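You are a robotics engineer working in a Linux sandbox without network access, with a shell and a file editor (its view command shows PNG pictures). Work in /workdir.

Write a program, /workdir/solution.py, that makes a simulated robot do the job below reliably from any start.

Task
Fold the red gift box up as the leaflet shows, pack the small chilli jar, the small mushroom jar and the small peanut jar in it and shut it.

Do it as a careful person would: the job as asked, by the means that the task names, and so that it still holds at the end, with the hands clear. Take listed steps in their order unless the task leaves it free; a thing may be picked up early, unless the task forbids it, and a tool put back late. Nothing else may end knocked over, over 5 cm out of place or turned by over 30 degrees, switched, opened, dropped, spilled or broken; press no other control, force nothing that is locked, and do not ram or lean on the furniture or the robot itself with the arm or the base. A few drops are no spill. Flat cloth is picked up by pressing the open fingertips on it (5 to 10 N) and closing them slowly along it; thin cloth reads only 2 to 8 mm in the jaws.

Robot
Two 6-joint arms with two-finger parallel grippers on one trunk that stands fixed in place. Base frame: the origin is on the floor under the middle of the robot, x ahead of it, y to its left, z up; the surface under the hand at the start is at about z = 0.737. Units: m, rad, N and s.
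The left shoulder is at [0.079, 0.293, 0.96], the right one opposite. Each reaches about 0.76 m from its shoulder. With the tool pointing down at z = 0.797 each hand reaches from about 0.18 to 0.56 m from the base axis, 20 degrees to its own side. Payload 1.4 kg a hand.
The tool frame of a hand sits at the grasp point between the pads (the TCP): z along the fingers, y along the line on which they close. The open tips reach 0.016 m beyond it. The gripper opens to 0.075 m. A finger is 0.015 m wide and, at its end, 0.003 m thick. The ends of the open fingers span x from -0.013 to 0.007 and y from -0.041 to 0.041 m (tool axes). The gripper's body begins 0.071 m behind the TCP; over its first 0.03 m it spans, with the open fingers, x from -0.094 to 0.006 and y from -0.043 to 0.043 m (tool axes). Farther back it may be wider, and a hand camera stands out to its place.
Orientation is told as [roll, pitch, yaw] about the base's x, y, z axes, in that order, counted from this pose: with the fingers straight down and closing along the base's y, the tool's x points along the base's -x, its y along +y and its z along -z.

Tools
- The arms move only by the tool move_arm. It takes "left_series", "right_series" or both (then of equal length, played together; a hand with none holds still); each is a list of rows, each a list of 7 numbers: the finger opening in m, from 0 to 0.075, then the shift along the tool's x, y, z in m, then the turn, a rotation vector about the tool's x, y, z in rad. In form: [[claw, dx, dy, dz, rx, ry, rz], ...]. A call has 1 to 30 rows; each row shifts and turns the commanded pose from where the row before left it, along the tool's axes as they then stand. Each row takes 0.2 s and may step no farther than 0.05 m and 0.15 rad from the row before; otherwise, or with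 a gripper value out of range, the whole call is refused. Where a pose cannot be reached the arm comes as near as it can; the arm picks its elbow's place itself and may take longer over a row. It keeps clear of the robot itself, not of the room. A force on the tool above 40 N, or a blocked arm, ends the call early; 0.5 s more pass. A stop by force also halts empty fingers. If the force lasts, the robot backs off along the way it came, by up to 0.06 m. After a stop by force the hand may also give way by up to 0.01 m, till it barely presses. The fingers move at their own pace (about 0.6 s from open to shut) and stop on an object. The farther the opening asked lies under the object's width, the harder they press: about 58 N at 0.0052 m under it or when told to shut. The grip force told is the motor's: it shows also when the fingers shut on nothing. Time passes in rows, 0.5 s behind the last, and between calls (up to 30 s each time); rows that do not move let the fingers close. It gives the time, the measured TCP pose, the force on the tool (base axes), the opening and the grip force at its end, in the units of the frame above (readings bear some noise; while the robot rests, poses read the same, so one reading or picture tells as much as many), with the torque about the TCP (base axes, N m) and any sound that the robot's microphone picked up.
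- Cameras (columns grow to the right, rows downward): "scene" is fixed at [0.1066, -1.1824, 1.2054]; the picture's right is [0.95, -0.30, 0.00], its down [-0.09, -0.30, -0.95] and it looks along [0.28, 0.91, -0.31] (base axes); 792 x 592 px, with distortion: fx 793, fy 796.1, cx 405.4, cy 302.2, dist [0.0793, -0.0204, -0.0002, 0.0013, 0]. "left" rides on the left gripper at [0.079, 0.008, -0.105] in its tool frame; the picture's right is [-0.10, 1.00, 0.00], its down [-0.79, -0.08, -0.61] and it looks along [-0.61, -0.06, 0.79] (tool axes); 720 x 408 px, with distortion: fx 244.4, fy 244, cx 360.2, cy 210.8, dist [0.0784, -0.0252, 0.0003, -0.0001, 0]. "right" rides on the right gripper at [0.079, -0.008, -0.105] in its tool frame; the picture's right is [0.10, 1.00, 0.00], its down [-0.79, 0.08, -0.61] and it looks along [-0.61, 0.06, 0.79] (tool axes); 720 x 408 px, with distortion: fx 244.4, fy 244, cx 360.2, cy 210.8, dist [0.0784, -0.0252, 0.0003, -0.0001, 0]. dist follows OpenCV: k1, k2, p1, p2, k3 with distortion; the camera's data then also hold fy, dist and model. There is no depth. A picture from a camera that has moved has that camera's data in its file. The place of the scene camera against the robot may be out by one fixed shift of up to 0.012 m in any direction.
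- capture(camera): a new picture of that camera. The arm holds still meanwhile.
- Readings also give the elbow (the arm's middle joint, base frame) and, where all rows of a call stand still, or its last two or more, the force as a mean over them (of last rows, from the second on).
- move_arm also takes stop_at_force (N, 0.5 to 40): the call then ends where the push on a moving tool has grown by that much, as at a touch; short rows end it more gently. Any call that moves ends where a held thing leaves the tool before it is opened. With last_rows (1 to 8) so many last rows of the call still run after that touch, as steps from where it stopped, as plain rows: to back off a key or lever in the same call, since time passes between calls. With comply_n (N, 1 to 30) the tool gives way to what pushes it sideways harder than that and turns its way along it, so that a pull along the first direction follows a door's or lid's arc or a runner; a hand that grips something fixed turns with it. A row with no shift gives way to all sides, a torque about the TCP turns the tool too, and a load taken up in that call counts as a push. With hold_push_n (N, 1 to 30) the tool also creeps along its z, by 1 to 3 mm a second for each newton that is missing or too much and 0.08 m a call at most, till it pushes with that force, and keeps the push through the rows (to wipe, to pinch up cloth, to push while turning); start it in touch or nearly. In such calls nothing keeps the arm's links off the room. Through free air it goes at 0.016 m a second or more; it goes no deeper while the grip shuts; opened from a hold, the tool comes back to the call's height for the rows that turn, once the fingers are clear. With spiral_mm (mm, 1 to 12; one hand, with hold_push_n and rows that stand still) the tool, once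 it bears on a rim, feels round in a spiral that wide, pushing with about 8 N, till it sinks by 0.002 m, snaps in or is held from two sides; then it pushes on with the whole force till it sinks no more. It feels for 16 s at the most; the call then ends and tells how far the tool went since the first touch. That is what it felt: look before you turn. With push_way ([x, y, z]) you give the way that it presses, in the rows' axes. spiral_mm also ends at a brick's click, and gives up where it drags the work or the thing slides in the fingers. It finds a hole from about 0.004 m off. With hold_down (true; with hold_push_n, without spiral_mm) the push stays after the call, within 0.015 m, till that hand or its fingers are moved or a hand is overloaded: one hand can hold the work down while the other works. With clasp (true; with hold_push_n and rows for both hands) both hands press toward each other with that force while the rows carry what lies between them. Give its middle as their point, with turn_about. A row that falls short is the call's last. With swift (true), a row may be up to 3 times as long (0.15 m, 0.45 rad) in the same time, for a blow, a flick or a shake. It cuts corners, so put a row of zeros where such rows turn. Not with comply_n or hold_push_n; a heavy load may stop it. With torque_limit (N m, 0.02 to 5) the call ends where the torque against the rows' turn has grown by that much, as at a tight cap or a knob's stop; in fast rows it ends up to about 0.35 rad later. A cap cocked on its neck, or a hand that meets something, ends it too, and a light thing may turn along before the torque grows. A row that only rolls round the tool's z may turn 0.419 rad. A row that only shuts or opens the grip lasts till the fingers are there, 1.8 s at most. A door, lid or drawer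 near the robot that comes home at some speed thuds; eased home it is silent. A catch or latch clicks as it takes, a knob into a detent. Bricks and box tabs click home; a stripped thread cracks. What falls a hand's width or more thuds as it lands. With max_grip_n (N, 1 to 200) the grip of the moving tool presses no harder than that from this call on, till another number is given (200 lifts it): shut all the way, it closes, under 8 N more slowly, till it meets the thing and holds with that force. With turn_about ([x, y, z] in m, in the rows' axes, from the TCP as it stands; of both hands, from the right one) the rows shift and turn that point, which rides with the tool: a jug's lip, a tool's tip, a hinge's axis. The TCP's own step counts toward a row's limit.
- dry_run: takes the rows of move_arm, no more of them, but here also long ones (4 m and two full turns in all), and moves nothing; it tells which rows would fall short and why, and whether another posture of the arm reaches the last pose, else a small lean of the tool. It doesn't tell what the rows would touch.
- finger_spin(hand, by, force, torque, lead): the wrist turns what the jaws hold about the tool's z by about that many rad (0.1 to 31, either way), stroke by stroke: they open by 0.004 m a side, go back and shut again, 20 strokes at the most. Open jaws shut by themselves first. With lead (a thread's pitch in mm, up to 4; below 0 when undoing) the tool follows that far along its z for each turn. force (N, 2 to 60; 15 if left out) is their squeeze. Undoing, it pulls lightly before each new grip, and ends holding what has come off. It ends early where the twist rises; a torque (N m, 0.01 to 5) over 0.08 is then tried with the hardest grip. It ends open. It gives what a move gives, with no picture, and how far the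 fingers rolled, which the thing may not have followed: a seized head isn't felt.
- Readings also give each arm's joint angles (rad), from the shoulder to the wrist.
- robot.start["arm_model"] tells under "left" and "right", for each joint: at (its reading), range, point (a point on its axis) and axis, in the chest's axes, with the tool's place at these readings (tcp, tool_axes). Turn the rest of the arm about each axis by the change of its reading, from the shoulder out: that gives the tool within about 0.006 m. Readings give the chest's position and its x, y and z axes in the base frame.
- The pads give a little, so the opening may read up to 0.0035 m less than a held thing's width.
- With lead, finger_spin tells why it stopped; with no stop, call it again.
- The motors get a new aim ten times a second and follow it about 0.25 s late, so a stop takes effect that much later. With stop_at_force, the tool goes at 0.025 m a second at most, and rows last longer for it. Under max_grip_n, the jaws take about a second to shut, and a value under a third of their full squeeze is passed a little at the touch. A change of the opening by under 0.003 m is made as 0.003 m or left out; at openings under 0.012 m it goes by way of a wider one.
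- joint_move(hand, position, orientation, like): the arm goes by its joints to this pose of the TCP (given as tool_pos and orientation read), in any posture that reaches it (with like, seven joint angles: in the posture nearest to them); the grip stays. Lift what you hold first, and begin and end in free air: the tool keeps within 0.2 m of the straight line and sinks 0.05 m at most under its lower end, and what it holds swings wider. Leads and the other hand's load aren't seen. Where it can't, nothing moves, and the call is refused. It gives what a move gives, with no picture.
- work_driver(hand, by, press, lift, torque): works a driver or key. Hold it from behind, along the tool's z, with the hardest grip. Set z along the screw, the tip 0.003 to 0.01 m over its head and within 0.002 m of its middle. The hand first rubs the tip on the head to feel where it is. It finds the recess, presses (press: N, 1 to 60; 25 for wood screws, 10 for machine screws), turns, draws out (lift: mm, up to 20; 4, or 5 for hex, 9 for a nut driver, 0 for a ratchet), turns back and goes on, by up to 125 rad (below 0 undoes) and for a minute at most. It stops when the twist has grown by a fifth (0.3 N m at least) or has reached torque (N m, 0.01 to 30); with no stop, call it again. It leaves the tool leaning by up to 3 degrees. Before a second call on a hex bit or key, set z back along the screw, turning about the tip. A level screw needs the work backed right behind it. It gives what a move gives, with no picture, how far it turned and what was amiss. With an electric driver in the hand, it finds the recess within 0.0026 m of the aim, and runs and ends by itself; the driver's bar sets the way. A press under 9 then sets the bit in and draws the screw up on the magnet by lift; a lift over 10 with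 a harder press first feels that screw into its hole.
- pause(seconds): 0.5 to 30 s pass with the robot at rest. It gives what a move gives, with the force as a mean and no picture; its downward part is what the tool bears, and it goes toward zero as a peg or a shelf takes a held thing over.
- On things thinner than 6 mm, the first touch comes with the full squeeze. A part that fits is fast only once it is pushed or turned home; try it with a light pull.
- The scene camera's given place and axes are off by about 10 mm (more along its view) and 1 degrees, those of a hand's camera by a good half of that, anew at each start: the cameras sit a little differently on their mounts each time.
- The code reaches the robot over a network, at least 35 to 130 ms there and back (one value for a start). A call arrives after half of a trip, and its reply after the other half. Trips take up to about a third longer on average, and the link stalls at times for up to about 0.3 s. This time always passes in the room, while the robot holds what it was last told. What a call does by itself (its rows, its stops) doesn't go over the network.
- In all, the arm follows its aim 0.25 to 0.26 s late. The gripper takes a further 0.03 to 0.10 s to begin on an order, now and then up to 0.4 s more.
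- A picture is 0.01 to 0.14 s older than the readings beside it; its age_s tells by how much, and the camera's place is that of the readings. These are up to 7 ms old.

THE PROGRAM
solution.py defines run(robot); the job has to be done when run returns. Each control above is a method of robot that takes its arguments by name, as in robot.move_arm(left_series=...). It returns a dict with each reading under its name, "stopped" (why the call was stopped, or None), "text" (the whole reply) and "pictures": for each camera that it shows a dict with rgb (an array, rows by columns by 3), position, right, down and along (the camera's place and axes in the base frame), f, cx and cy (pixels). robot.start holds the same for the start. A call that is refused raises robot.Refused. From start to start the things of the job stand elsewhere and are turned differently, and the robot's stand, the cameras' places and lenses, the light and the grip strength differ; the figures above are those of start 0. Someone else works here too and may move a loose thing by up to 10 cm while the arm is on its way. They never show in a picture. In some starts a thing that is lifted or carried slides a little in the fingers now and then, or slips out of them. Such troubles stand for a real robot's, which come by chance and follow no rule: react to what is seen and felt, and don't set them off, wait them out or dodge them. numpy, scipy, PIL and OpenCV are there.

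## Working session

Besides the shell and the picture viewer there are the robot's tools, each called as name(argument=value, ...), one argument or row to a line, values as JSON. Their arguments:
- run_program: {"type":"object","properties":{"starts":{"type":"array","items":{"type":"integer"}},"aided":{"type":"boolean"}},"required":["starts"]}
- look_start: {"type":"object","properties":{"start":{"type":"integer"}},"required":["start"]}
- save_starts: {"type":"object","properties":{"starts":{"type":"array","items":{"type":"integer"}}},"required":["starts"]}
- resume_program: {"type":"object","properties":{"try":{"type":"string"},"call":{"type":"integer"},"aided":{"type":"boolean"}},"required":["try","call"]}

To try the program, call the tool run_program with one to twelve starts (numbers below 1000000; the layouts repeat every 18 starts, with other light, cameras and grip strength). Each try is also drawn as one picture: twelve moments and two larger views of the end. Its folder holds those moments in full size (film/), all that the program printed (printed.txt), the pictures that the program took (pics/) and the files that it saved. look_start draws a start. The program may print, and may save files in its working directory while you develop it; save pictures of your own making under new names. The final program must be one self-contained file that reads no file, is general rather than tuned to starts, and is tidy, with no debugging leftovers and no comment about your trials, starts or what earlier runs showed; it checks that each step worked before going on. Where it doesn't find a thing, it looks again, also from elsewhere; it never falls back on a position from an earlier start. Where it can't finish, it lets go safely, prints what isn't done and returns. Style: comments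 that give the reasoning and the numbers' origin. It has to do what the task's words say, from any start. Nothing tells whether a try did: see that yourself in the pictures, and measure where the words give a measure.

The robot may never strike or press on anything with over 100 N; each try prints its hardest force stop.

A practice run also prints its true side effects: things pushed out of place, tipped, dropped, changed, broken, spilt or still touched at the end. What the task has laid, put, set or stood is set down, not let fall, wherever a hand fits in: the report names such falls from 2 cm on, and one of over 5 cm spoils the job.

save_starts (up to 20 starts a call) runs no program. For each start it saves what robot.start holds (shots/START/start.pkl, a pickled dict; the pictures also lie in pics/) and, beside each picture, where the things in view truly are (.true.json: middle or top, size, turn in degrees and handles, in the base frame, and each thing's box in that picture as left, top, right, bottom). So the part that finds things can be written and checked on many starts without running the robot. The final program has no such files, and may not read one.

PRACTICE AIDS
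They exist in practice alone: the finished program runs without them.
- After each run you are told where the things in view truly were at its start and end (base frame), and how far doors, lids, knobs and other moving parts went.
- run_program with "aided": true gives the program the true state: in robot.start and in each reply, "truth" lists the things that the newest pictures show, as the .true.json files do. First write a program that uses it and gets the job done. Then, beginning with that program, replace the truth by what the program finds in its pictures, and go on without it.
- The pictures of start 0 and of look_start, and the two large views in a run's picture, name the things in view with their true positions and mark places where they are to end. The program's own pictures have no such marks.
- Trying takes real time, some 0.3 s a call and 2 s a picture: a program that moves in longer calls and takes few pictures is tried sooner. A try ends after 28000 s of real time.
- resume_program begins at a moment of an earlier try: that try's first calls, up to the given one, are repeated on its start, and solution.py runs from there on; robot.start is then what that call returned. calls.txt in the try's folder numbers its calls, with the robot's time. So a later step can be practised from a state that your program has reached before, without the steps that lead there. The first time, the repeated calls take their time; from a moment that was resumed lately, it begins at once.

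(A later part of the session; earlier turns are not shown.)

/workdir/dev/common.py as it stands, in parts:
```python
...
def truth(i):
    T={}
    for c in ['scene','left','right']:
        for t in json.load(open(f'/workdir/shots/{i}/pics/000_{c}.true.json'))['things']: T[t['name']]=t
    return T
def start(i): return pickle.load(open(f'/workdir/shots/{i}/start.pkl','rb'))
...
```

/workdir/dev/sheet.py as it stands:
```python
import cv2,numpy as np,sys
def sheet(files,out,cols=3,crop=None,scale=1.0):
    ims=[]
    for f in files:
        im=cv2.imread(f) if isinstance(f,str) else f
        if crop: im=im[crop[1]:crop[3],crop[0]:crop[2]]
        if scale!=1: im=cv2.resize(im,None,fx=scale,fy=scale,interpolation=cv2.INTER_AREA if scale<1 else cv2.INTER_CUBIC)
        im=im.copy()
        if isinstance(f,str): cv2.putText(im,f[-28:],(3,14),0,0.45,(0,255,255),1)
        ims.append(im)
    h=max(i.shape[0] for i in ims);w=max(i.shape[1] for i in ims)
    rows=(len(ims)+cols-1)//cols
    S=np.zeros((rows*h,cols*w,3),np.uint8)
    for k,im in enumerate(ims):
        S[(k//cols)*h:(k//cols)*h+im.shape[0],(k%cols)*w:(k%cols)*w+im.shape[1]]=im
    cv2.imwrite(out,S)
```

View /workdir/out/a.png

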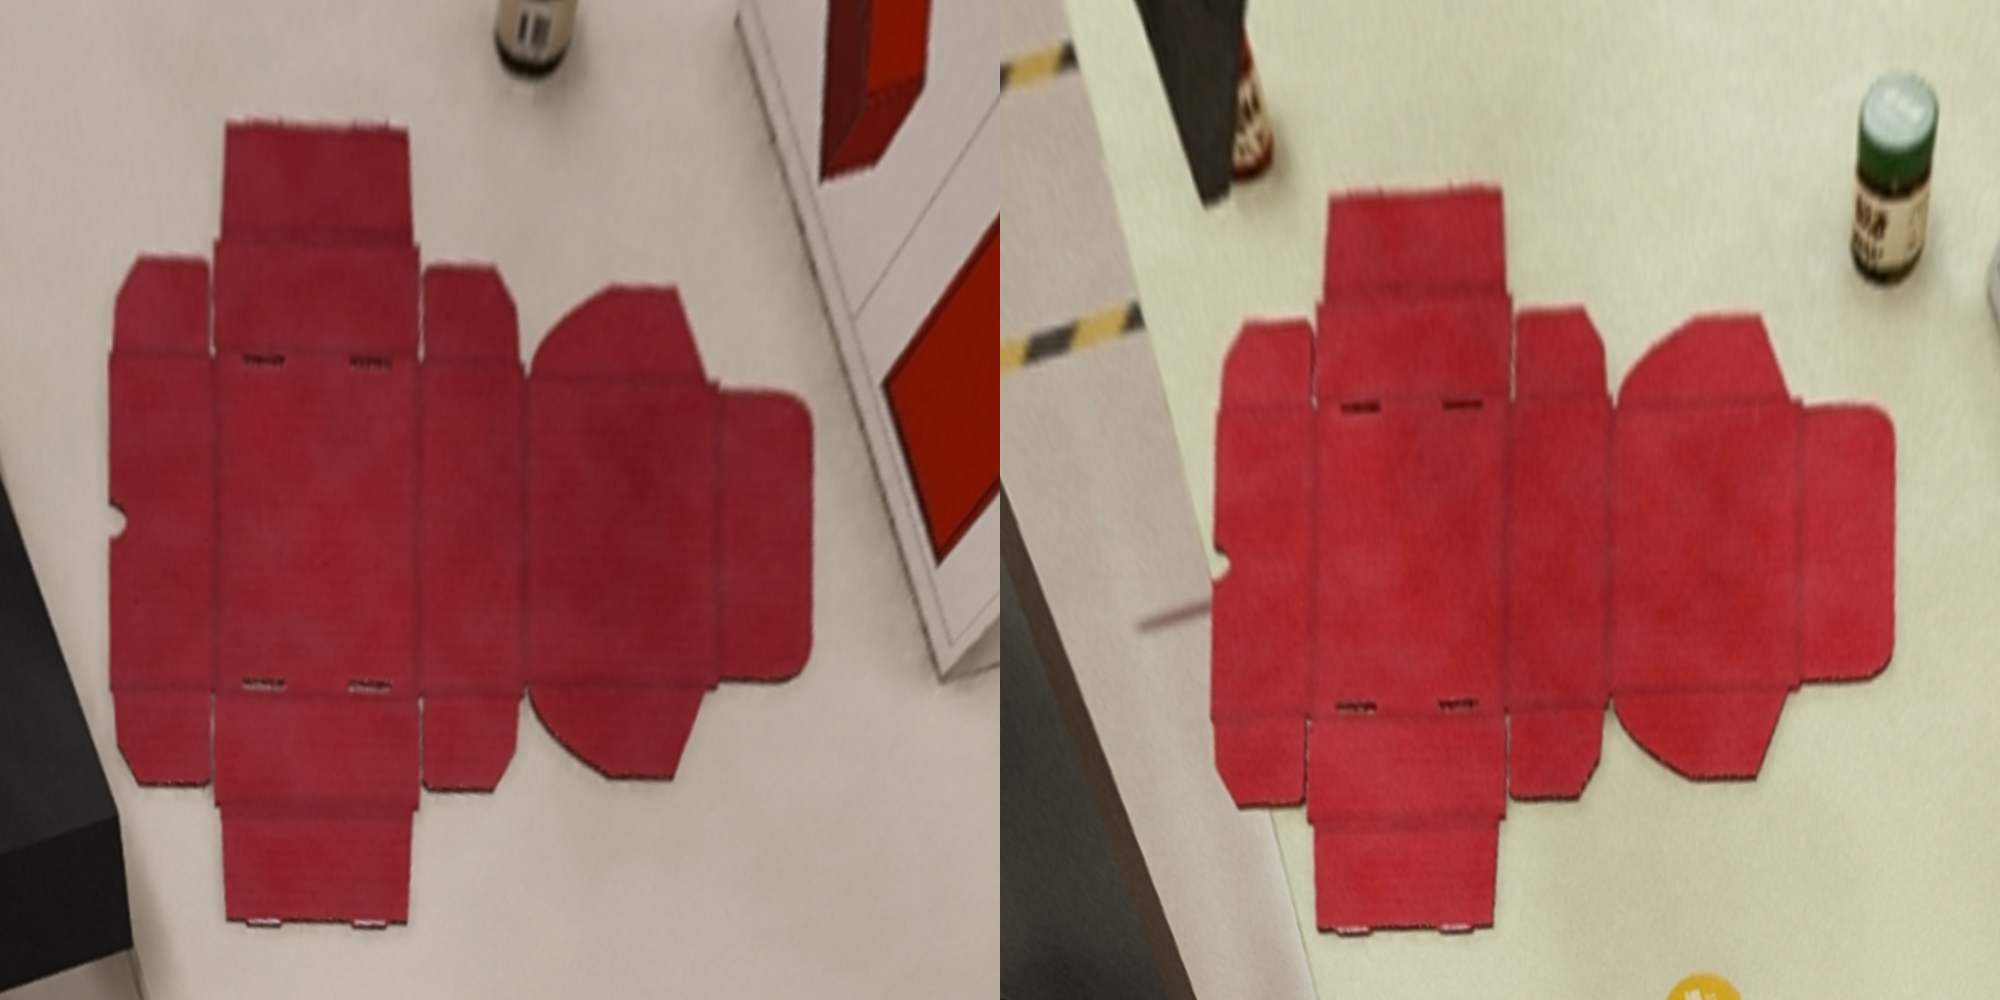

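```bash
cd /workdir && cat > solution.py <<'E'
import numpy as np, time, os
def show(r,tag):
    print(tag, r['time_s'], r['stopped'], 'L',r['left_tool_pos'],r['left_orientation'],r['left_contact_force'],'R',r['right_tool_pos'],r['right_orientation'],r['right_contact_force'], list(r.get('pictures',{})), len(r.get('truth',[])))
def run(robot):
    print(os.getcwd())
    print([t['name'] for t in robot.start['truth']])
    t=time.time()
    r=robot.move_arm(left_series=[[0.075,0,0,0.02,0,0,0]]*3); show(r,'down'); print(time.time()-t); print(r['text']); print(r.keys())
    for k in range(3):
        t=time.time(); r=robot.move_arm(left_series=[[0.075,0,0,0.0,0,0,0]]); show(r,'zero'); print(time.time()-t)
    for k in range(5):
        r=robot.move_arm(left_series=[[0.075,0,0,-0.002,0,0,0]]); show(r,'up2')
    for k in range(5):
        r=robot.move_arm(left_series=[[0.075,0,0.002,0,0,0,0]]); show(r,'y2')
    for k in range(5):
        r=robot.move_arm(left_series=[[0.075,0,-0.002,0,0,0,0]]); show(r,'-y2')
    for k in range(5):
        r=robot.move_arm(left_series=[[0.075,0.002,0,0,0,0,0]]); show(r,'x2')
    for k in range(5):
        r=robot.move_arm(left_series=[[0.075,-0.002,0,0,0,0,0]]); show(r,'-x2')
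    t=time.time(); r=robot.capture(camera='scene'); show(r,'cap'); print(time.time()-t); print(r['text'])
    print([t['name'] for t in r['truth']])
    r=robot.dry_run(left_series=[[0.075,-0.5,0,0,0,0,0]]); print(r)
    r=robot.move_arm(left_series=[[0.0,0,0,0,0,0,0.157]]*10, right_series=[[0.0,0,0,0,0,0,-0.157]]*10); show(r,'rot')
    for c in ['scene','left','right']: robot.capture(camera=c)
    r=robot.pause(seconds=1); show(r,'pause')
E
```

```text
(no output)
```

run_program(
  starts=[12],
  aided=true,
)

```text
start 12: the program crashed; ended at 24 s after 30 calls; force stops 0; side effects: none; picture: runs/002_start12/film.png
truly, at the start (base frame, m): red gift box middle [0.41, 0.004, 0.737], turned -94.0 degrees; small chilli jar middle [0.498, 0.3, 0.755], turned -107.0 degrees; red gift box inside top [0.413, 0.003, 0.738], turned -94.0 degrees; small mushroom jar middle [0.661, 0.23, 0.755], turned -100.0 degrees; small peanut jar middle [0.446, -0.357, 0.755], turned 10.0 degrees; red gift box right front ear middle [0.309, -0.118, 0.737], turned to -0.0 degrees (shut 90.0, open 0.0); red gift box left front ear middle [0.325, 0.137, 0.737], turned to -0.0 degrees (shut 90.0, open 0.0); red gift box front wall middle [0.316, 0.01, 0.737], turned to 0.0 degrees (shut 90.0, open 0.0); red gift box right outer wall middle [0.401, -0.132, 0.737], turned to 0.0 degrees (shut 90.0, open 0.0); red gift box left outer wall middle [0.418, 0.139, 0.737], turned to 0.0 degrees (shut 90.0, open 0.0); red gift box left wall top middle [0.421, 0.175, 0.737], turned to 0.0 degrees (shut 90.0, open 0.0); red gift box right wall top middle [0.399, -0.168, 0.737], turned to 0.0 degrees (shut 90.0, open 0.0); red gift box left inner wall middle [0.423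, 0.21, 0.737], turned to 0.0 degrees (shut 90.0, open 0.0); red gift box right inner wall middle [0.396, -0.203, 0.737], turned to 0.0 degrees (shut 90.0, open 0.0); red gift box right back ear middle [0.494, -0.129, 0.737], turned to 0.0 degrees (shut 90.0, open 0.0); red gift box left back ear middle [0.51, 0.125, 0.737], turned to 0.0 degrees (shut 90.0, open 0.0)
truly, at the end (base frame, m): red gift box middle [0.41, 0.004, 0.737], turned -94.0 degrees; small chilli jar middle [0.498, 0.3, 0.755], turned -107.0 degrees; red gift box inside top [0.413, 0.003, 0.738], turned -94.0 degrees; small mushroom jar middle [0.661, 0.23, 0.755], turned -100.0 degrees; small peanut jar middle [0.446, -0.357, 0.755], turned 10.0 degrees; red gift box left front ear middle [0.325, 0.137, 0.737], turned to -0.0 degrees (shut 90.0, open 0.0); red gift box left outer wall middle [0.418, 0.139, 0.737], turned to 0.0 degrees (shut 90.0, open 0.0); red gift box left wall top middle [0.421, 0.175, 0.737], turned to 0.0 degrees (shut 90.0, open 0.0); red gift box left inner wall middle [0.423, 0.21, 0.737], turned to 0.0 degrees (shut 90.0, open 0.0); red gift box right front ear middle [0.309, -0.118, 0.737], turned to -0.0 degrees (shut 90.0, open 0.0); red gift box front wall middle [0.316, 0.01, 0.737], turned to 0.0 degrees (shut 90.0, open 0.0); red gift box right outer wall middle [0.401, -0.132, 0.737], turned to 0.0 degrees (shut 90.0, open 0.0); red gift box right wall top middle [0.399, -0.168, 0.737], turned to 0.0 degrees (shut 90.0, open 0.0); red gift box left back ear middle [0.51, 0.125, 0.737], turned to 0.0 degrees (shut 90.0, open 0.0); red gift box right inner wall middle [0.396, -0.203, 0.737], turned to 0.0 degrees (shut 90.0, open 0.0); red gift box back wall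 middle [0.503, -0.002, 0.737], turned to -0.0 degrees (shut 90.0, open 0.0)
truly, parts that move: red gift box right front ear turns from 90 (shut) to 0 (open) degrees: -0 at the start, -0 to -0 on the way, -0 at the end; red gift box left front ear turns from 90 (shut) to 0 (open) degrees: -0 at the start, -0 to -0 on the way, -0 at the end; red gift box front wall turns from 90 (shut) to 0 (open) degrees: 0 at the start, 0 to 0 on the way, 0 at the end; red gift box right outer wall turns from 90 (shut) to 0 (open) degrees: 0 at the start, 0 to 0 on the way, 0 at the end; red gift box left outer wall turns from 90 (shut) to 0 (open) degrees: 0 at the start, 0 to 0 on the way, 0 at the end; red gift box left wall top turns from 90 (shut) to 0 (open) degrees: 0 at the start, 0 to 0 on the way, 0 at the end; red gift box right wall top turns from 90 (shut) to 0 (open) degrees: 0 at the start, 0 to 0 on the way, 0 at the end; red gift box left inner wall turns from 90 (shut) to 0 (open) degrees: 0 at the start, 0 to 0 on the way, 0 at the end
02, -0.003] [0.3, 0.5, -0.3] R [0.2616, -0.0789, 1.0048] [0.0, 0.0, 0.0] [-0.4, -0.4, -1.1] [] 16
-y2 15.9 None L [0.2914, 0.165, 0.9623] [0.003, -0.002, -0.003] [-0.3, 1.7, -0.2] R [0.2616, -0.0789, 1.0048] [0.0, 0.0, 0.0] [0.3, -0.1, 0.9] [] 16
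x2 16.7 None L [0.2903, 0.1648, 0.9619] [0.005, 0.0, -0.003] [0.9, -0.7, -0.8] R [0.2616, -0.0789, 1.0048] [0.0, 0.0, 0.0] [0.3, -0.1, 0.5] [] 16
x2 17.5 None L [0.2889, 0.1641, 0.9626] [0.005, -0.002, -0.003] [0.5, 0.8, 0.1] R [0.2616, -0.0789, 1.0048] [0.0, 0.0, 0.0] [0.3, 1.0, -0.4] [] 16
x2 18.4 None L [0.2863, 0.1642, 0.9617] [0.005, 0.0, -0.003] [0.5, 0.0, 0.1] R [0.2616, -0.0789, 1.0048] [0.0, 0.0, 0.0] [0.7, -0.6, 0.2] [] 16
x2 19.2 None L [0.2847, 0.1644, 0.9614] [0.005, 0.002, -0.003] [0.4, -0.6, 1.1] R [0.2616, -0.0789, 1.0048] [0.0, 0.0, 0.0] [0.1, 0.4, 0.5] [] 16
x2 20.0 None L [0.2833, 0.1643, 0.962] [0.005, 0.0, -0.003] [1.5, -0.2, -0.5] R [0.2616, -0.0789, 1.0048] [0.0, 0.0, 0.0] [-0.8, 0.7, -1.0] [] 16
-x2 20.8 None L [0.2835, 0.1645, 0.962] [0.005, 0.0, -0.003] [0.1, 0.4, 0.8] R [0.2616, -0.0789, 1.0048] [0.0, 0.0, 0.0] [-0.6, -0.1, 0.2] [] 16
-x2 21.6 None L [0.2844, 0.1645, 0.962] [0.003, -0.002, -0.002] [-0.5, 0.4, -0.8] R [0.2616, -0.0789, 1.0048] [0.0, 0.0, 0.0] [-0.4, -0.2, -0.4] [] 16
-x2 22.4 None L [0.287, 0.1638, 0.9623] [0.003, -0.002, 0.0] [-2.1, 0.1, -0.2] R [0.2616, -0.0789, 1.0048] [0.0, 0.0, 0.0] [-1.1, 1.1, 0.2] [] 16
-x2 23.2 None L [0.2881, 0.1636, 0.9622] [0.003, -0.003, -0.002] [0.3, -0.3, -0.4] R [0.2616, -0.0789, 1.0048] [0.0, 0.0, 0.0] [0.2, -0.3, 0.0] [] 16
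-x2 24.1 None L [0.2906, 0.1633, 0.9618] [0.003, -0.003, -0.002] [-1.5, 1.1, -0.7] R [0.2616, -0.0789, 1.0048] [0.0, 0.0, 0.0] [0.6, -0.3, 0.7] [] 16
Traceback (most recent call last):
  File "solution.py", line 21, in run
    t=time.time(); r=robot.capture(camera='scene'); show(r,'cap'); print(time.time()-t); print(r['text'])
                                                    ~~~~^^^^^^^^^
  File "solution.py", line 3, in show
    print(tag, r['time_s'], r['stopped'], 'L',r['left_tool_pos'],r['left_orientation'],r['left_contact_force'],'R',r['right_tool_pos'],r['right_orientation'],r['right_contact_force'], list(r.get('pictures',{})), len(r.get('truth',[])))
               ~^^^^^^^^^^
KeyError: 'time_s'
```

```bash
cd /workdir && ls -R runs/002_start12 && cut -c1-260 runs/002_start12/printed.txt | head -50; head -5 runs/002_start12/calls.txt
```

```text
runs/002_start12:
calls.txt
film
film.png
pics
printed.txt
solution.py

runs/002_start12/film:
00_0s.png
01_5s.png
02_5s.png
03_11s.png
04_11s.png
05_17s.png
06_17s.png
07_22s.png
08_22s.png
09_24s.png
10_24s.png
11_24s.png

runs/002_start12/pics:
000_left.json
000_left.png
000_right.json
000_right.png
000_scene.json
000_scene.png
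034_scene.json
034_scene.png
/workdir/runs/002_start12
['red gift box', 'small chilli jar', 'red gift box inside', 'small mushroom jar', 'small peanut jar', 'red gift box right front ear', 'red gift box left front ear', 'red gift box front wall', 'red gift box right outer wall', 'red gift box left outer wall', 're
down 1.2 None L [0.2929, 0.1637, 0.9538] [0.002, -0.007, -0.002] [0.4, -1.1, 0.6] R [0.2616, -0.0789, 1.0048] [0.0, 0.0, 0.0] [0.7, -0.1, -0.5] [] 16
0.7794797420501709
time_s: 1.2
left_tool_pos: [0.2929, 0.1637, 0.9538]
left_orientation: [0.002, -0.007, -0.002]
left_contact_force: [0.4, -1.1, 0.6]
left_torque: [0.01, 0.0, 0.01]
left_gripper_width: 0.0749
left_grip_force: 0.0
left_joint angles: [0.461, 0.14, 0.0, 1.778, 1.218, 1.576, 0.459]
left_elbow: [0.111, 0.2748, 1.2211]
right_tool_pos: [0.2616, -0.0789, 1.0048]
right_orientation: [0.0, 0.0, 0.0]
right_contact_force: [0.7, -0.1, -0.5]
right_torque: [0.0, -0.02, 0.01]
right_gripper_width: 0.0749
right_grip_force: 0.0
right_joint angles: [0.733, 0.229, 0.0, 1.471, 1.442, 1.571, 0.733]
right_elbow: [0.1189, -0.2469, 1.2171]
left joints allow a turn about the tool's z of: [2.618, -1.571]
chest position: [-0.0001, -0.0, 0.9599]
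chest axes: [[1.0, 0.0, 0.0], [0.0, 1.0, 0.0], [0.0, 0.0, 1.0]]
dict_keys(['stopped', 'text', 'time_s', 'left_tool_pos', 'left_orientation', 'left_contact_force', 'left_torque', 'left_gripper_width', 'left_grip_force', 'left_joint angles', 'left_elbow', 'right_tool_pos', 'right_orientation', 'right_contact_force', 'right_t
zero 2.0 None L [0.2928, 0.1638, 0.9538] [0.002, -0.007, -0.002] [1.1, -0.4, 0.8] R [0.2616, -0.0789, 1.0048] [0.0, 0.0, 0.0] [-0.7, -0.1, 0.4] [] 16
0.5349881649017334
zero 2.8 None L [0.2928, 0.1638, 0.9538] [0.002, -0.007, -0.002] [0.1, -0.9, -0.4] R [0.2616, -0.0789, 1.0048] [0.0, 0.0, 0.0] [0.4, 0.2, 0.5] [] 16
0.5318450927734375
zero 3.6 None L [0.2928, 0.1638, 0.9538] [0.002, -0.007, -0.002] [-0.2, -1.1, -0.1] R [0.2616, -0.0789, 1.0048] [0.0, 0.0, 0.0] [0.1, 0.2, 0.6] [] 16
0.522202730178833
up2 4.5 None L [0.2919, 0.1637, 0.9539] [0.003, -0.005, -0.004] [-0.7, -0.8, -0.7] R [0.2616, -0.0789, 1.0048] [0.0, 0.0, 0.0] [-0.4, 0.7, -0.1] [] 16
up2 5.3 None L [0.291, 0.1639, 0.9548] [0.005, 0.0, -0.004] [-1.9, 1.0, -1.1] R [0.2616, -0.0789, 1.0048] [0.0, 0.0, 0.0] [0.5, -0.7, 0.5] [] 16
up2 6.1 None L [0.2912, 0.1642, 0.957] [0.005, 0.0, -0.004] [-0.7, -0.6, 0.0] R [0.2616, -0.0789, 1.0048] [0.0, 0.0, 0.0] [-0.2, -0.6, 0.5] [] 16
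up2 6.9 None L [0.2914, 0.1634, 0.959] [0.005, 0.0, -0.004] [-0.8, -1.0, -0.4] R [0.2616, -0.0789, 1.0048] [0.0, 0.0, 0.0] [0.2, 0.5, 0.6] [] 16
up2 7.7 None L [0.2919, 0.1636, 0.9615] [0.005, 0.0, -0.004] [-1.1, 0.3, -0.1] R [0.2616, -0.0789, 1.0048] [0.0, 0.0, 0.0] [-0.3, 0.2, -0.9] [] 16
y2 8.5 None L [0.2926, 0.1646, 0.9616] [0.004, -0.002, -0.002] [-0.2, -1.1, -0.4] R [0.2616, -0.079, 1.0048] [0.0, 0.0, 0.0] [0.4, 0.1, -0.3] [] 16
y2 9.3 None L [0.2919, 0.1658, 0.9621] [0.004, -0.003, -0.002] [1.2, 0.1, 0.7] R [0.2616, -0.0789, 1.0048] [0.0, 0.0, 0.0] [0.1, 0.1, 0.4] [] 16
y2 10.2 None L [0.2922, 0.169, 0.9624] [0.004, -0.001, 0.0] [0.4, 0.0, 0.4] R [0.2616, -0.0789, 1.0048] [0.0, 0.0, 0.0] [0.2, 0.6, 0.3] [] 16
y2 11.0 None L [0.2918, 0.1702, 0.9619] [0.005, 0.0, -0.002] [2.3, -0.8, 0.8] R [0.2616, -0.0789, 1.0048] [0.0, 0.0, 0.0] [-0.6, -1.0, -0.5] [] 16
y2 11.8 None L [0.2922, 0.1728, 0.9621] [0.005, 0.0, -0.002] [0.8, -0.5, 0.4] R [0.2616, -0.079, 1.0048] [0.0, 0.0, 0.0] [0.5, 0.3, 0.6] [] 16
-y2 12.6 None L [0.2917, 0.1717, 0.9621] [0.005, 0.0, -0.003] [-1.3, 1.0, -0.3] R [0.2616, -0.0789, 1.0048] [0.0, 0.0, 0.0] [0.9, -0.1, 0.3] [] 16
-y2 13.4 None L [0.2915, 0.1706, 0.9622] [0.005, -0.002, -0.003] [0.8, 0.0, -0.6] R [0.2616, -0.0789, 1.0048] [0.0, 0.0, 0.0] [0.2, 0.0, 0.4] [] 16
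-y2 14.2 None L [0.2911, 0.1683, 0.9628] [0.003, -0.002, -0.003] [-0.3, 0.5, -0.1] R [0.2616, -0.0789, 1.0048] [0.0, 0.0, 0.0] [0.1, 0.5, -0.7] [] 16
-y2 15.0 None L [0.2908, 0.1675, 0.9625] [0.005, -0.002, -0.003] [0.3, 0.5, -0.3] R [0.2616, -0.0789, 1.0048] [0.0, 0.0, 0.0] [-0.4, -0.4, -1.1] [] 16
-y2 15.9 None L [0.2914, 0.165, 0.9623] [0.003, -0.002, -0.003] [-0.3, 1.7, -0.2] R [0.2616, -0.0789, 1.0048] [0.0, 0.0, 0.0] [0.3, -0.1, 0.9] [] 16
x2 16.7 None L [0.2903, 0.1648, 0.9619] [0.005, 0.0, -0.003] [0.9, -0.7, -0.8] R [0.2616, -0.0789, 1.0048] [0.0, 0.0, 0.0] [0.3, -0.1, 0.5] [] 16
x2 17.5 None L [0.2889, 0.1641, 0.9626] [0.005, -0.002, -0.003] [0.5, 0.8, 0.1] R [0.2616, -0.0789, 1.0048] [0.0, 0.0, 0.0] [0.3, 1.0, -0.4] [] 16
x2 18.4 None L [0.2863, 0.1642, 0.9617] [0.005, 0.0, -0.003] [0.5, 0.0, 0.1] R [0.2616, -0.0789, 1.0048] [0.0, 0.0, 0.0] [0.7, -0.6, 0.2] [] 16
x2 19.2 None L [0.2847, 0.1644, 0.9614] [0.005, 0.002, -0.003] [0.4, -0.6, 1.1] R [0.2616, -0.0789, 1.0048] [0.0, 0.0, 0.0] [0.1, 0.4, 0.5] [] 16
1 1.2 s move_arm
2 2.0 s move_arm
3 2.8 s move_arm
4 3.6 s move_arm
5 4.5 s move_arm
```

View /workdir/runs/002_start12/film.png

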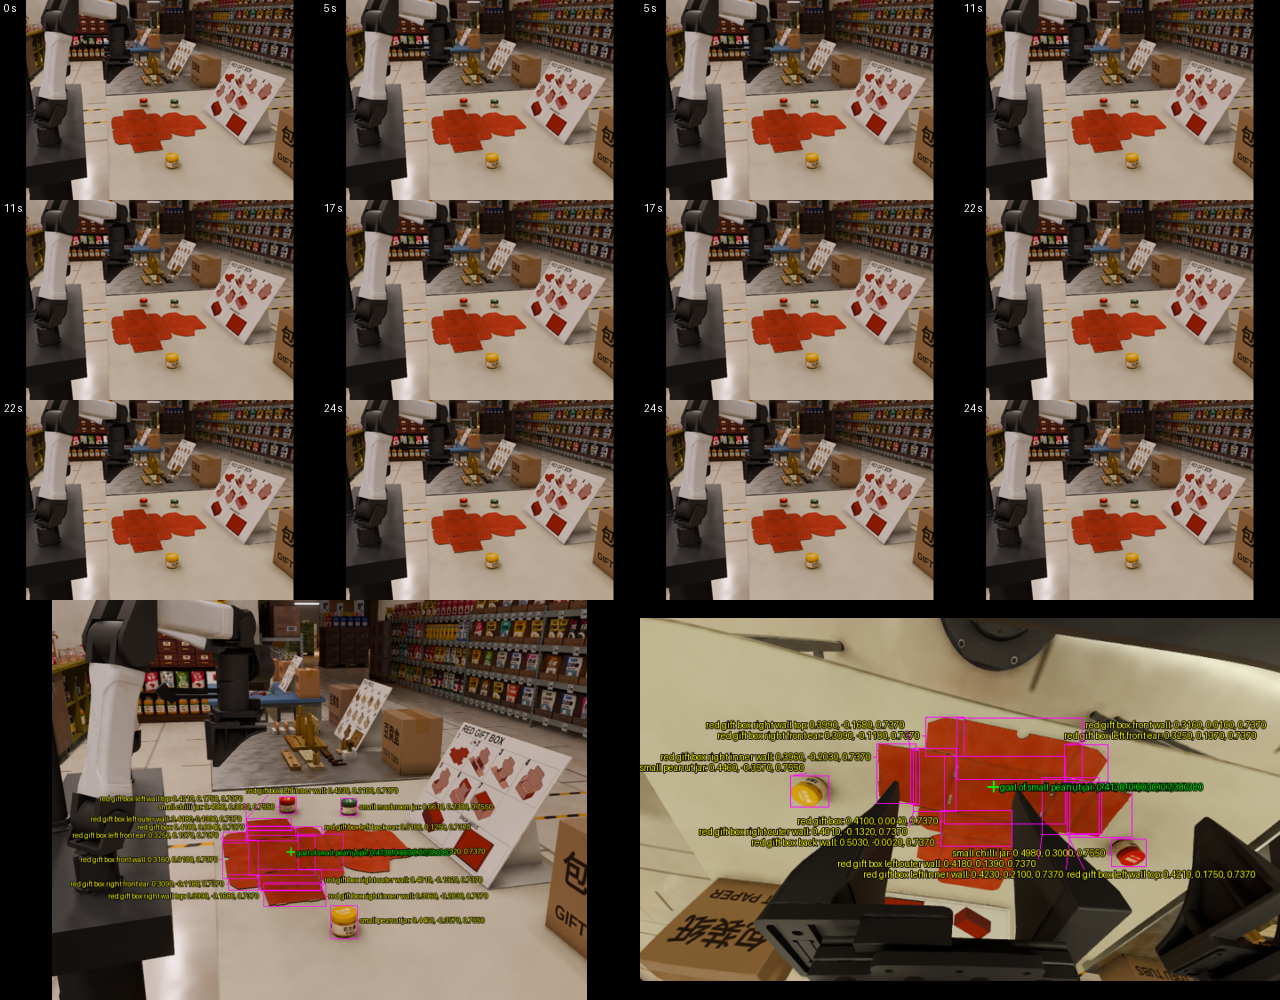

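```bash
cd /workdir
cat > dev/lib0.py <<'E'
import numpy as np, cv2, time, pickle
from scipy.spatial.transform import Rotation as Rot
R0=np.diag([-1.,1,-1])
def rx(d): return Rot.from_euler('x',d,degrees=True).as_matrix()
def ry(d): return Rot.from_euler('y',d,degrees=True).as_matrix()
def rz(d): return Rot.from_euler('z',d,degrees=True).as_matrix()
def rv(R): return Rot.from_matrix(R).as_rotvec()
def ex(v): return Rot.from_rotvec(v).as_matrix()
class Bot:
    def __init__(s,robot):
        s.r=robot; s.last=robot.start; s.truth={}
        if 'left_tool_pos' not in s.last: s.last=robot.pause(seconds=0.5)
        s.cmd={h:[*s.meas(h),s.last[h+'_gripper_width']] for h in('left','right')}
        for h in s.cmd:
            if s.cmd[h][2]<0.004: s.cmd[h][2]=0
        s.upd(robot.start); s.n=0
    def upd(s,r):
        for t in r.get('truth',[]): s.truth[t['name'].replace('red gift box ','')]=t
    def meas(s,h):
        return np.array(s.last[h+'_tool_pos']),Rot.from_euler('xyz',s.last[h+'_orientation']).as_matrix()@R0
    def F(s,h): return np.array(s.last[h+'_contact_force'])
    def go(s,left=None,right=None,v=0.04,w=0.14,hold=0,**kw):
        W={h:(x if isinstance(x,list) else [x]) for h,x in(('left',left),('right',right)) if x is not None}
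        n=max(len(x) for x in W.values()); rows={h:[] for h in W}
        for i in range(n):
            tg={}
            for h in W:
                t=list(W[h][min(i,len(W[h])-1)])+[None]*2
                tg[h]=[s.cmd[h][k] if t[k] is None else t[k] for k in range(3)]
            m=max(1,int(np.ceil(max(max(np.linalg.norm(tg[h][0]-s.cmd[h][0])/v,np.linalg.norm(rv(s.cmd[h][1].T@tg[h][1]))/w) for h in W)-1e-6)))
            for h in W:
                p,R,g=s.cmd[h]; dp=(np.array(tg[h][0])-p)/m; dr=rv(R.T@tg[h][1])/m
                for k in range(m):
                    rows[h].append([float(np.clip(tg[h][2],0,0.075)),*map(float,R.T@dp),*map(float,dr)]); R=R@ex(dr)
                s.cmd[h]=[np.array(tg[h][0],float),tg[h][1],tg[h][2]]
        for h in W: rows[h]+=[[rows[h][-1][0],0,0,0,0,0,0]]*hold
        N=len(rows[h])
        for a in range(0,N,30):
            s.last=s.r.move_arm(**{h+'_series':rows[h][a:a+30] for h in W},**kw); s.upd(s.last)
            if s.last['stopped']:
                print('STOP',s.last['stopped'][:150])
                for h in W: s.cmd[h][:2]=s.meas(h)
                break
        for l in s.last['text'].split('\n'):
            if 'sound' in l or 'heard' in l: print('   ',l)
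        return s.last
    def cap(s,c,tag=''):
        r=s.r.capture(camera=c); s.upd(r); s.n+=1
        p=r['pictures'][c]
        pickle.dump({'pic':p,'truth':r.get('truth'),'last':{k:v for k,v in s.last.items() if k not in('pictures','truth')},'cam':c},open(f'c{s.n:03d}_{c}_{tag}.pkl','wb'))
        return p
    def angles(s):
        ab=lambda n:''.join(w[0] for w in n.split())
        return ' '.join(f"{ab(t['name'][13:])}={t['now']:.0f}" for t in sorted(s.last.get('truth',[]),key=lambda t:t['name']) if 'now' in t and abs(t['now'])>0.5)
    def frame(s):
        PIV={'back wall':(61.5,0),'front wall':(-61.5,0),'left outer wall':(0,103.4),'right outer wall':(0,-103.4)}
        T=s.truth;A=[(0,0)];B=[T['red gift box']['centre'][:2]]
        for k,v in PIV.items():
            if k in T: A.append(v);B.append(T[k]['pivot'][:2])
        A=np.array(A)/1000;B=np.array(B);a=A-A.mean(0);b=B-B.mean(0)
        th=np.arctan2((a[:,0]*b[:,1]-a[:,1]*b[:,0]).sum(),(a*b).sum())
        s.B=rz(np.degrees(th)); s.o=np.array([*(B.mean(0)-s.B[:2,:2]@A.mean(0)),T['red gift box']['foot_top_z'][0]])
    def P(s,x,y,z,R=np.eye(3),g=None,tip=(0,0,16)):
        Rw=s.B@R@R0
        return (s.o+s.B@np.array([x,y,z])/1000-Rw@np.array(tip)/1000,Rw,g)
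    def tip(s,h,tip=(0,0,16),cmd=False):
        p,R=s.cmd[h][:2] if cmd else s.meas(h)
        return s.B.T@(p+R@np.array(tip)/1000-s.o)*1000
    def show(s,tag,hs='lr'):
        f=lambda v:'('+','.join(f'{x:.1f}' for x in v)+')'
        b=s.truth.get('red gift box')
        print(tag,' '.join(f"{h[0].upper()}{f(s.tip(h))}F{f(s.B.T@s.F(h))}" for h in('left','right') if h[0] in hs),s.angles(),'box',np.round(s.B.T@(np.array(b['centre'])-s.o)*1000).astype(int).tolist(),b['yaw'],b['tilt'])
E
cat > solution.py <<'E'
import sys; sys.path.insert(0,'/workdir/dev')
from lib0 import *
def run(robot):
    b=Bot(robot); b.frame()
    b.go(right=(np.array([0.33,-0.50,0.98]),R0,0.075)); b.cap('scene')
    b.go(right=(None,rz(-90)@R0,0.075)); b.cap('scene')
    b.go(right=(None,None,0.0),hold=3); b.cap('scene'); b.cap('right')
    b.go(right=(None,R0,0.0)); b.cap('scene')
    b.go(left=b.P(0,50,40,g=0),right=b.P(0,-260,40,g=0)); b.show('hover')
    for z in [15,10,8,6,4,2,0,-2,-4,-6,-8,-10,-12,-15,-12,-8,-4,0,4,8]:
        b.go(left=b.P(0,50,z),right=b.P(0,-260,z),hold=2); b.show(z)
    b.cap('left');b.cap('right')
E
```

```text
(no output)
```

run_program(
  starts=[15],
  aided=true,
)

```text
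start 15: the program ran to its end; ended at 36 s after 32 calls; force stops 0; side effects: none; picture: runs/003_start15/film.png
truly, at the start (base frame, m): red gift box middle [0.342, -0.05, 0.736], turned -100.0 degrees; small chilli jar middle [0.638, 0.101, 0.754], turned 133.0 degrees; red gift box inside top [0.346, -0.051, 0.738], turned -100.0 degrees; small mushroom jar middle [0.505, 0.313, 0.754], turned -118.0 degrees; small peanut jar middle [0.442, -0.389, 0.754], turned 121.0 degrees; red gift box right outer wall middle [0.318, -0.184, 0.736], turned to 0.0 degrees (shut 90.0, open 0.0); red gift box left front ear middle [0.272, 0.091, 0.736], turned to -0.0 degrees (shut 90.0, open 0.0); red gift box left wall top middle [0.371, 0.119, 0.736], turned to 0.0 degrees (shut 90.0, open 0.0); red gift box right back ear middle [0.411, -0.192, 0.736], turned to 0.0 degrees (shut 90.0, open 0.0); red gift box left outer wall middle [0.365, 0.084, 0.736], turned to 0.0 degrees (shut 90.0, open 0.0); red gift box right wall top middle [0.312, -0.219, 0.736], turned to 0.0 degrees (shut 90.0, open 0.0); red gift box left inner wall middle [0.377, 0.154, 0.736], turned to 0.0 degrees (shut 90.0, open 0.0); red gift box right inner wall middle [0.306, -0.254, 0.736], turned to 0.0 degrees (shut 90.0, open 0.0); red gift box back wall middle [0.435, -0.066, 0.736], turned to -0.0 degrees (shut 90.0, open 0.0); red gift box right front ear middle [0.229, -0.16, 0.736], turned to -0.0 degrees (shut 90.0, open 0.0); red gift box right lid wing middle [0.506, -0.197, 0.736], turned to 0.0 degrees (shut 90.0, open 0.0)
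truly, at the end (base frame, m): red gift box middle [0.342, -0.05, 0.736], turned -100.0 degrees; small chilli jar middle [0.638, 0.101, 0.754], turned 133.0 degrees; red gift box inside top [0.346, -0.051, 0.738], turned -100.0 degrees; small mushroom jar middle [0.505, 0.313, 0.754], turned -118.0 degrees; small peanut jar middle [0.442, -0.389, 0.754], turned 121.0 degrees; red gift box right inner wall middle [0.306, -0.254, 0.736], turned to 0.0 degrees (shut 90.0, open 0.0); red gift box left outer wall middle [0.365, 0.084, 0.736], turned to -0.0 degrees (shut 90.0, open 0.0); red gift box right wall top middle [0.312, -0.219, 0.736], turned to 0.0 degrees (shut 90.0, open 0.0); red gift box back wall middle [0.435, -0.066, 0.736], turned to -0.0 degrees (shut 90.0, open 0.0); red gift box front wall middle [0.249, -0.034, 0.736], turned to -0.0 degrees (shut 90.0, open 0.0); red gift box left back ear middle [0.455, 0.06, 0.736], turned to 0.0 degrees (shut 90.0, open 0.0); red gift box left wall top middle [0.371, 0.119, 0.736], turned to 0.0 degrees (shut 90.0, open 0.0); red gift box left front ear middle [0.272, 0.091, 0.736], turned to -0.0 degrees (shut 90.0, open 0.0); red gift box right outer wall middle [0.318, -0.184, 0.736], turned to -0.0 degrees (shut 90.0, open 0.0); red gift box left inner wall middle [0.377, 0.154, 0.736], turned to 0.0 degrees (shut 90.0, open 0.0); red gift box right front ear middle [0.229, -0.16, 0.736], turned to -0.0 degrees (shut 90.0, open 0.0)
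truly, parts that move: red gift box right outer wall turns from 90 (shut) to 0 (open) degrees: 0 at the start, 0 to 0 on the way, -0 at the end; red gift box left front ear turns from 90 (shut) to 0 (open) degrees: -0 at the start, -0 to -0 on the way, -0 at the end; red gift box left wall top turns from 90 (shut) to 0 (open) degrees: 0 at the start, 0 to 0 on the way, 0 at the end; red gift box right back ear turns from 90 (shut) to 0 (open) degrees: 0 at the start, 0 to 0 on the way, -0 at the end; red gift box left outer wall turns from 90 (shut) to 0 (open) degrees: 0 at the start, 0 to 0 on the way, -0 at the end; red gift box right wall top turns from 90 (shut) to 0 (open) degrees: 0 at the start, 0 to 0 on the way, 0 at the end; red gift box left inner wall turns from 90 (shut) to 0 (open) degrees: 0 at the start, 0 to 0 on the way, 0 at the end; red gift box right inner wall turns from 90 (shut) to 0 (open) degrees: 0 at the start, 0 to 0 on the way, 0 at the end
hover L(0.3,51.1,40.8)F(-2.0,2.0,0.1) R(2.6,-259.9,40.6)F(0.3,-0.4,-0.1)  box [0, 0, 1] -100.0 0
15 L(1.2,50.2,18.1)F(2.5,-1.0,0.0) R(1.5,-260.6,15.7)F(-0.4,0.6,0.2)  box [0, 0, 1] -100.0 0
10 L(1.3,50.4,12.5)F(-0.9,-0.3,-0.2) R(1.5,-260.5,10.9)F(0.4,-0.4,1.2)  box [0, 0, 1] -100.0 0
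8 L(1.7,49.6,11.5)F(-0.7,0.3,0.7) R(2.0,-260.5,9.7)F(-0.6,-0.7,1.5)  box [0, 0, 1] -100.0 0
6 L(0.4,50.1,7.9)F(-1.1,1.1,0.6) R(1.3,-260.3,7.6)F(-1.0,0.7,0.9)  box [0, 0, 1] -100.0 0
4 L(1.0,49.9,6.3)F(-0.2,0.7,0.3) R(1.3,-260.5,5.6)F(0.3,0.4,1.1)  box [0, 0, 1] -100.0 0
2 L(1.0,50.2,4.6)F(-1.3,0.2,0.3) R(1.3,-260.1,2.8)F(0.2,-0.4,0.0)  box [0, 0, 1] -100.0 0
0 L(1.2,50.1,4.4)F(-1.3,-0.3,1.2) R(1.7,-259.8,1.5)F(0.9,-0.5,0.4)  box [0, 0, 1] -100.0 0
-2 L(1.0,49.7,4.3)F(-0.4,0.9,3.3) R(1.8,-260.0,-0.5)F(-0.4,0.4,0.2)  box [0, 0, 1] -100.0 0
-4 L(1.2,49.9,4.2)F(0.1,0.5,3.9) R(2.3,-259.8,-1.3)F(1.3,-0.5,3.9)  box [0, 0, 1] -100.0 0
-6 L(1.1,49.8,4.1)F(-0.4,0.7,3.9) R(2.4,-259.8,-1.4)F(-0.7,0.4,4.8)  box [0, 0, 1] -100.0 0
-8 L(1.4,49.6,3.9)F(-0.6,0.3,4.9) R(2.4,-259.8,-1.6)F(-0.3,-0.5,6.2)  box [0, 0, 1] -100.0 0
-10 L(1.4,49.6,3.8)F(0.2,1.1,6.0) R(2.4,-259.8,-1.7)F(0.8,0.1,6.4)  box [0, 0, 1] -100.0 0
-12 L(1.4,49.6,3.6)F(-0.5,0.7,5.5) R(2.4,-259.8,-1.8)F(-0.6,-0.3,9.2)  box [0, 0, 1] -100.0 0
-15 L(1.4,49.5,3.5)F(-1.1,0.8,7.0) R(2.0,-260.0,-2.1)F(-1.1,-1.1,13.5)  box [0, 0, 1] -100.0 0
-12 L(1.4,49.6,3.7)F(-0.1,-0.2,6.9) R(2.0,-260.0,-1.9)F(-1.6,-1.1,13.0)  box [0, 0, 1] -100.0 0
-8 L(1.4,49.6,3.9)F(-0.5,0.0,4.5) R(2.0,-260.0,-1.7)F(0.6,-0.5,7.8)  box [0, 0, 1] -100.0 0
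-4 L(1.4,49.8,4.2)F(-1.9,1.7,2.4) R(2.4,-260.4,-1.4)F(1.0,0.2,4.7)  box [0, 0, 1] -100.0 0
0 L(0.8,49.8,4.7)F(-0.2,0.3,1.5) R(1.3,-259.8,-0.8)F(0.9,0.5,-0.3)  box [0, 0, 1] -100.0 0
4 L(0.8,49.8,4.9)F(0.7,-0.4,1.2) R(-0.4,-259.9,3.2)F(0.3,-0.0,0.0)  box [0, 0, 1] -100.0 0
8 L(0.1,50.5,5.4)F(0.0,-0.8,-1.1) R(-1.6,-259.8,6.6)F(0.5,0.2,-1.4)  box [0, 0, 1] -100.0 0
```

```bash
cd /workdir && cat > dev/v.py <<'E'
#!/usr/bin/env python3
# v.py RUN [glob] [cols] [scale] [x0 y0 x1 y1]
import sys,glob
from common import *
a=sys.argv
d=sorted(glob.glob('/workdir/runs/*'))[-1] if a[1]=='l' else glob.glob(f'/workdir/runs/{int(a[1]):03d}_*')[0]
fs=sorted(sum([glob.glob(d+'/c'+g+'.pkl') for g in (a[2] if len(a)>2 else '*').split(',')],[]))
ims=[]
sc=float(a[4]) if len(a)>4 else 1
for f in fs:
    im=pickle.load(open(f,'rb'))['pic']['rgb'][...,::-1].copy()
    if len(a)>8 and 'scene' in f: x0,y0,x1,y1=map(int,a[5:9]); im=im[y0:y1,x0:x1]
    s=sc if ('scene' in f or len(a)<=8) else (int(a[7])-int(a[5]))*sc/720
    im=cv2.resize(im,None,fx=s,fy=s,interpolation=cv2.INTER_CUBIC if s>1 else cv2.INTER_AREA)
    cv2.putText(im,f.split('/')[-1][1:-4],(3,14),0,0.5,(255,0,0),1); ims.append(im)
sheet(ims,'/workdir/out/a.png',cols=int(a[3]) if len(a)>3 else 2)
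E
python3 dev/v.py 3 '*' 3 0.85
```

```text
(no output)
```

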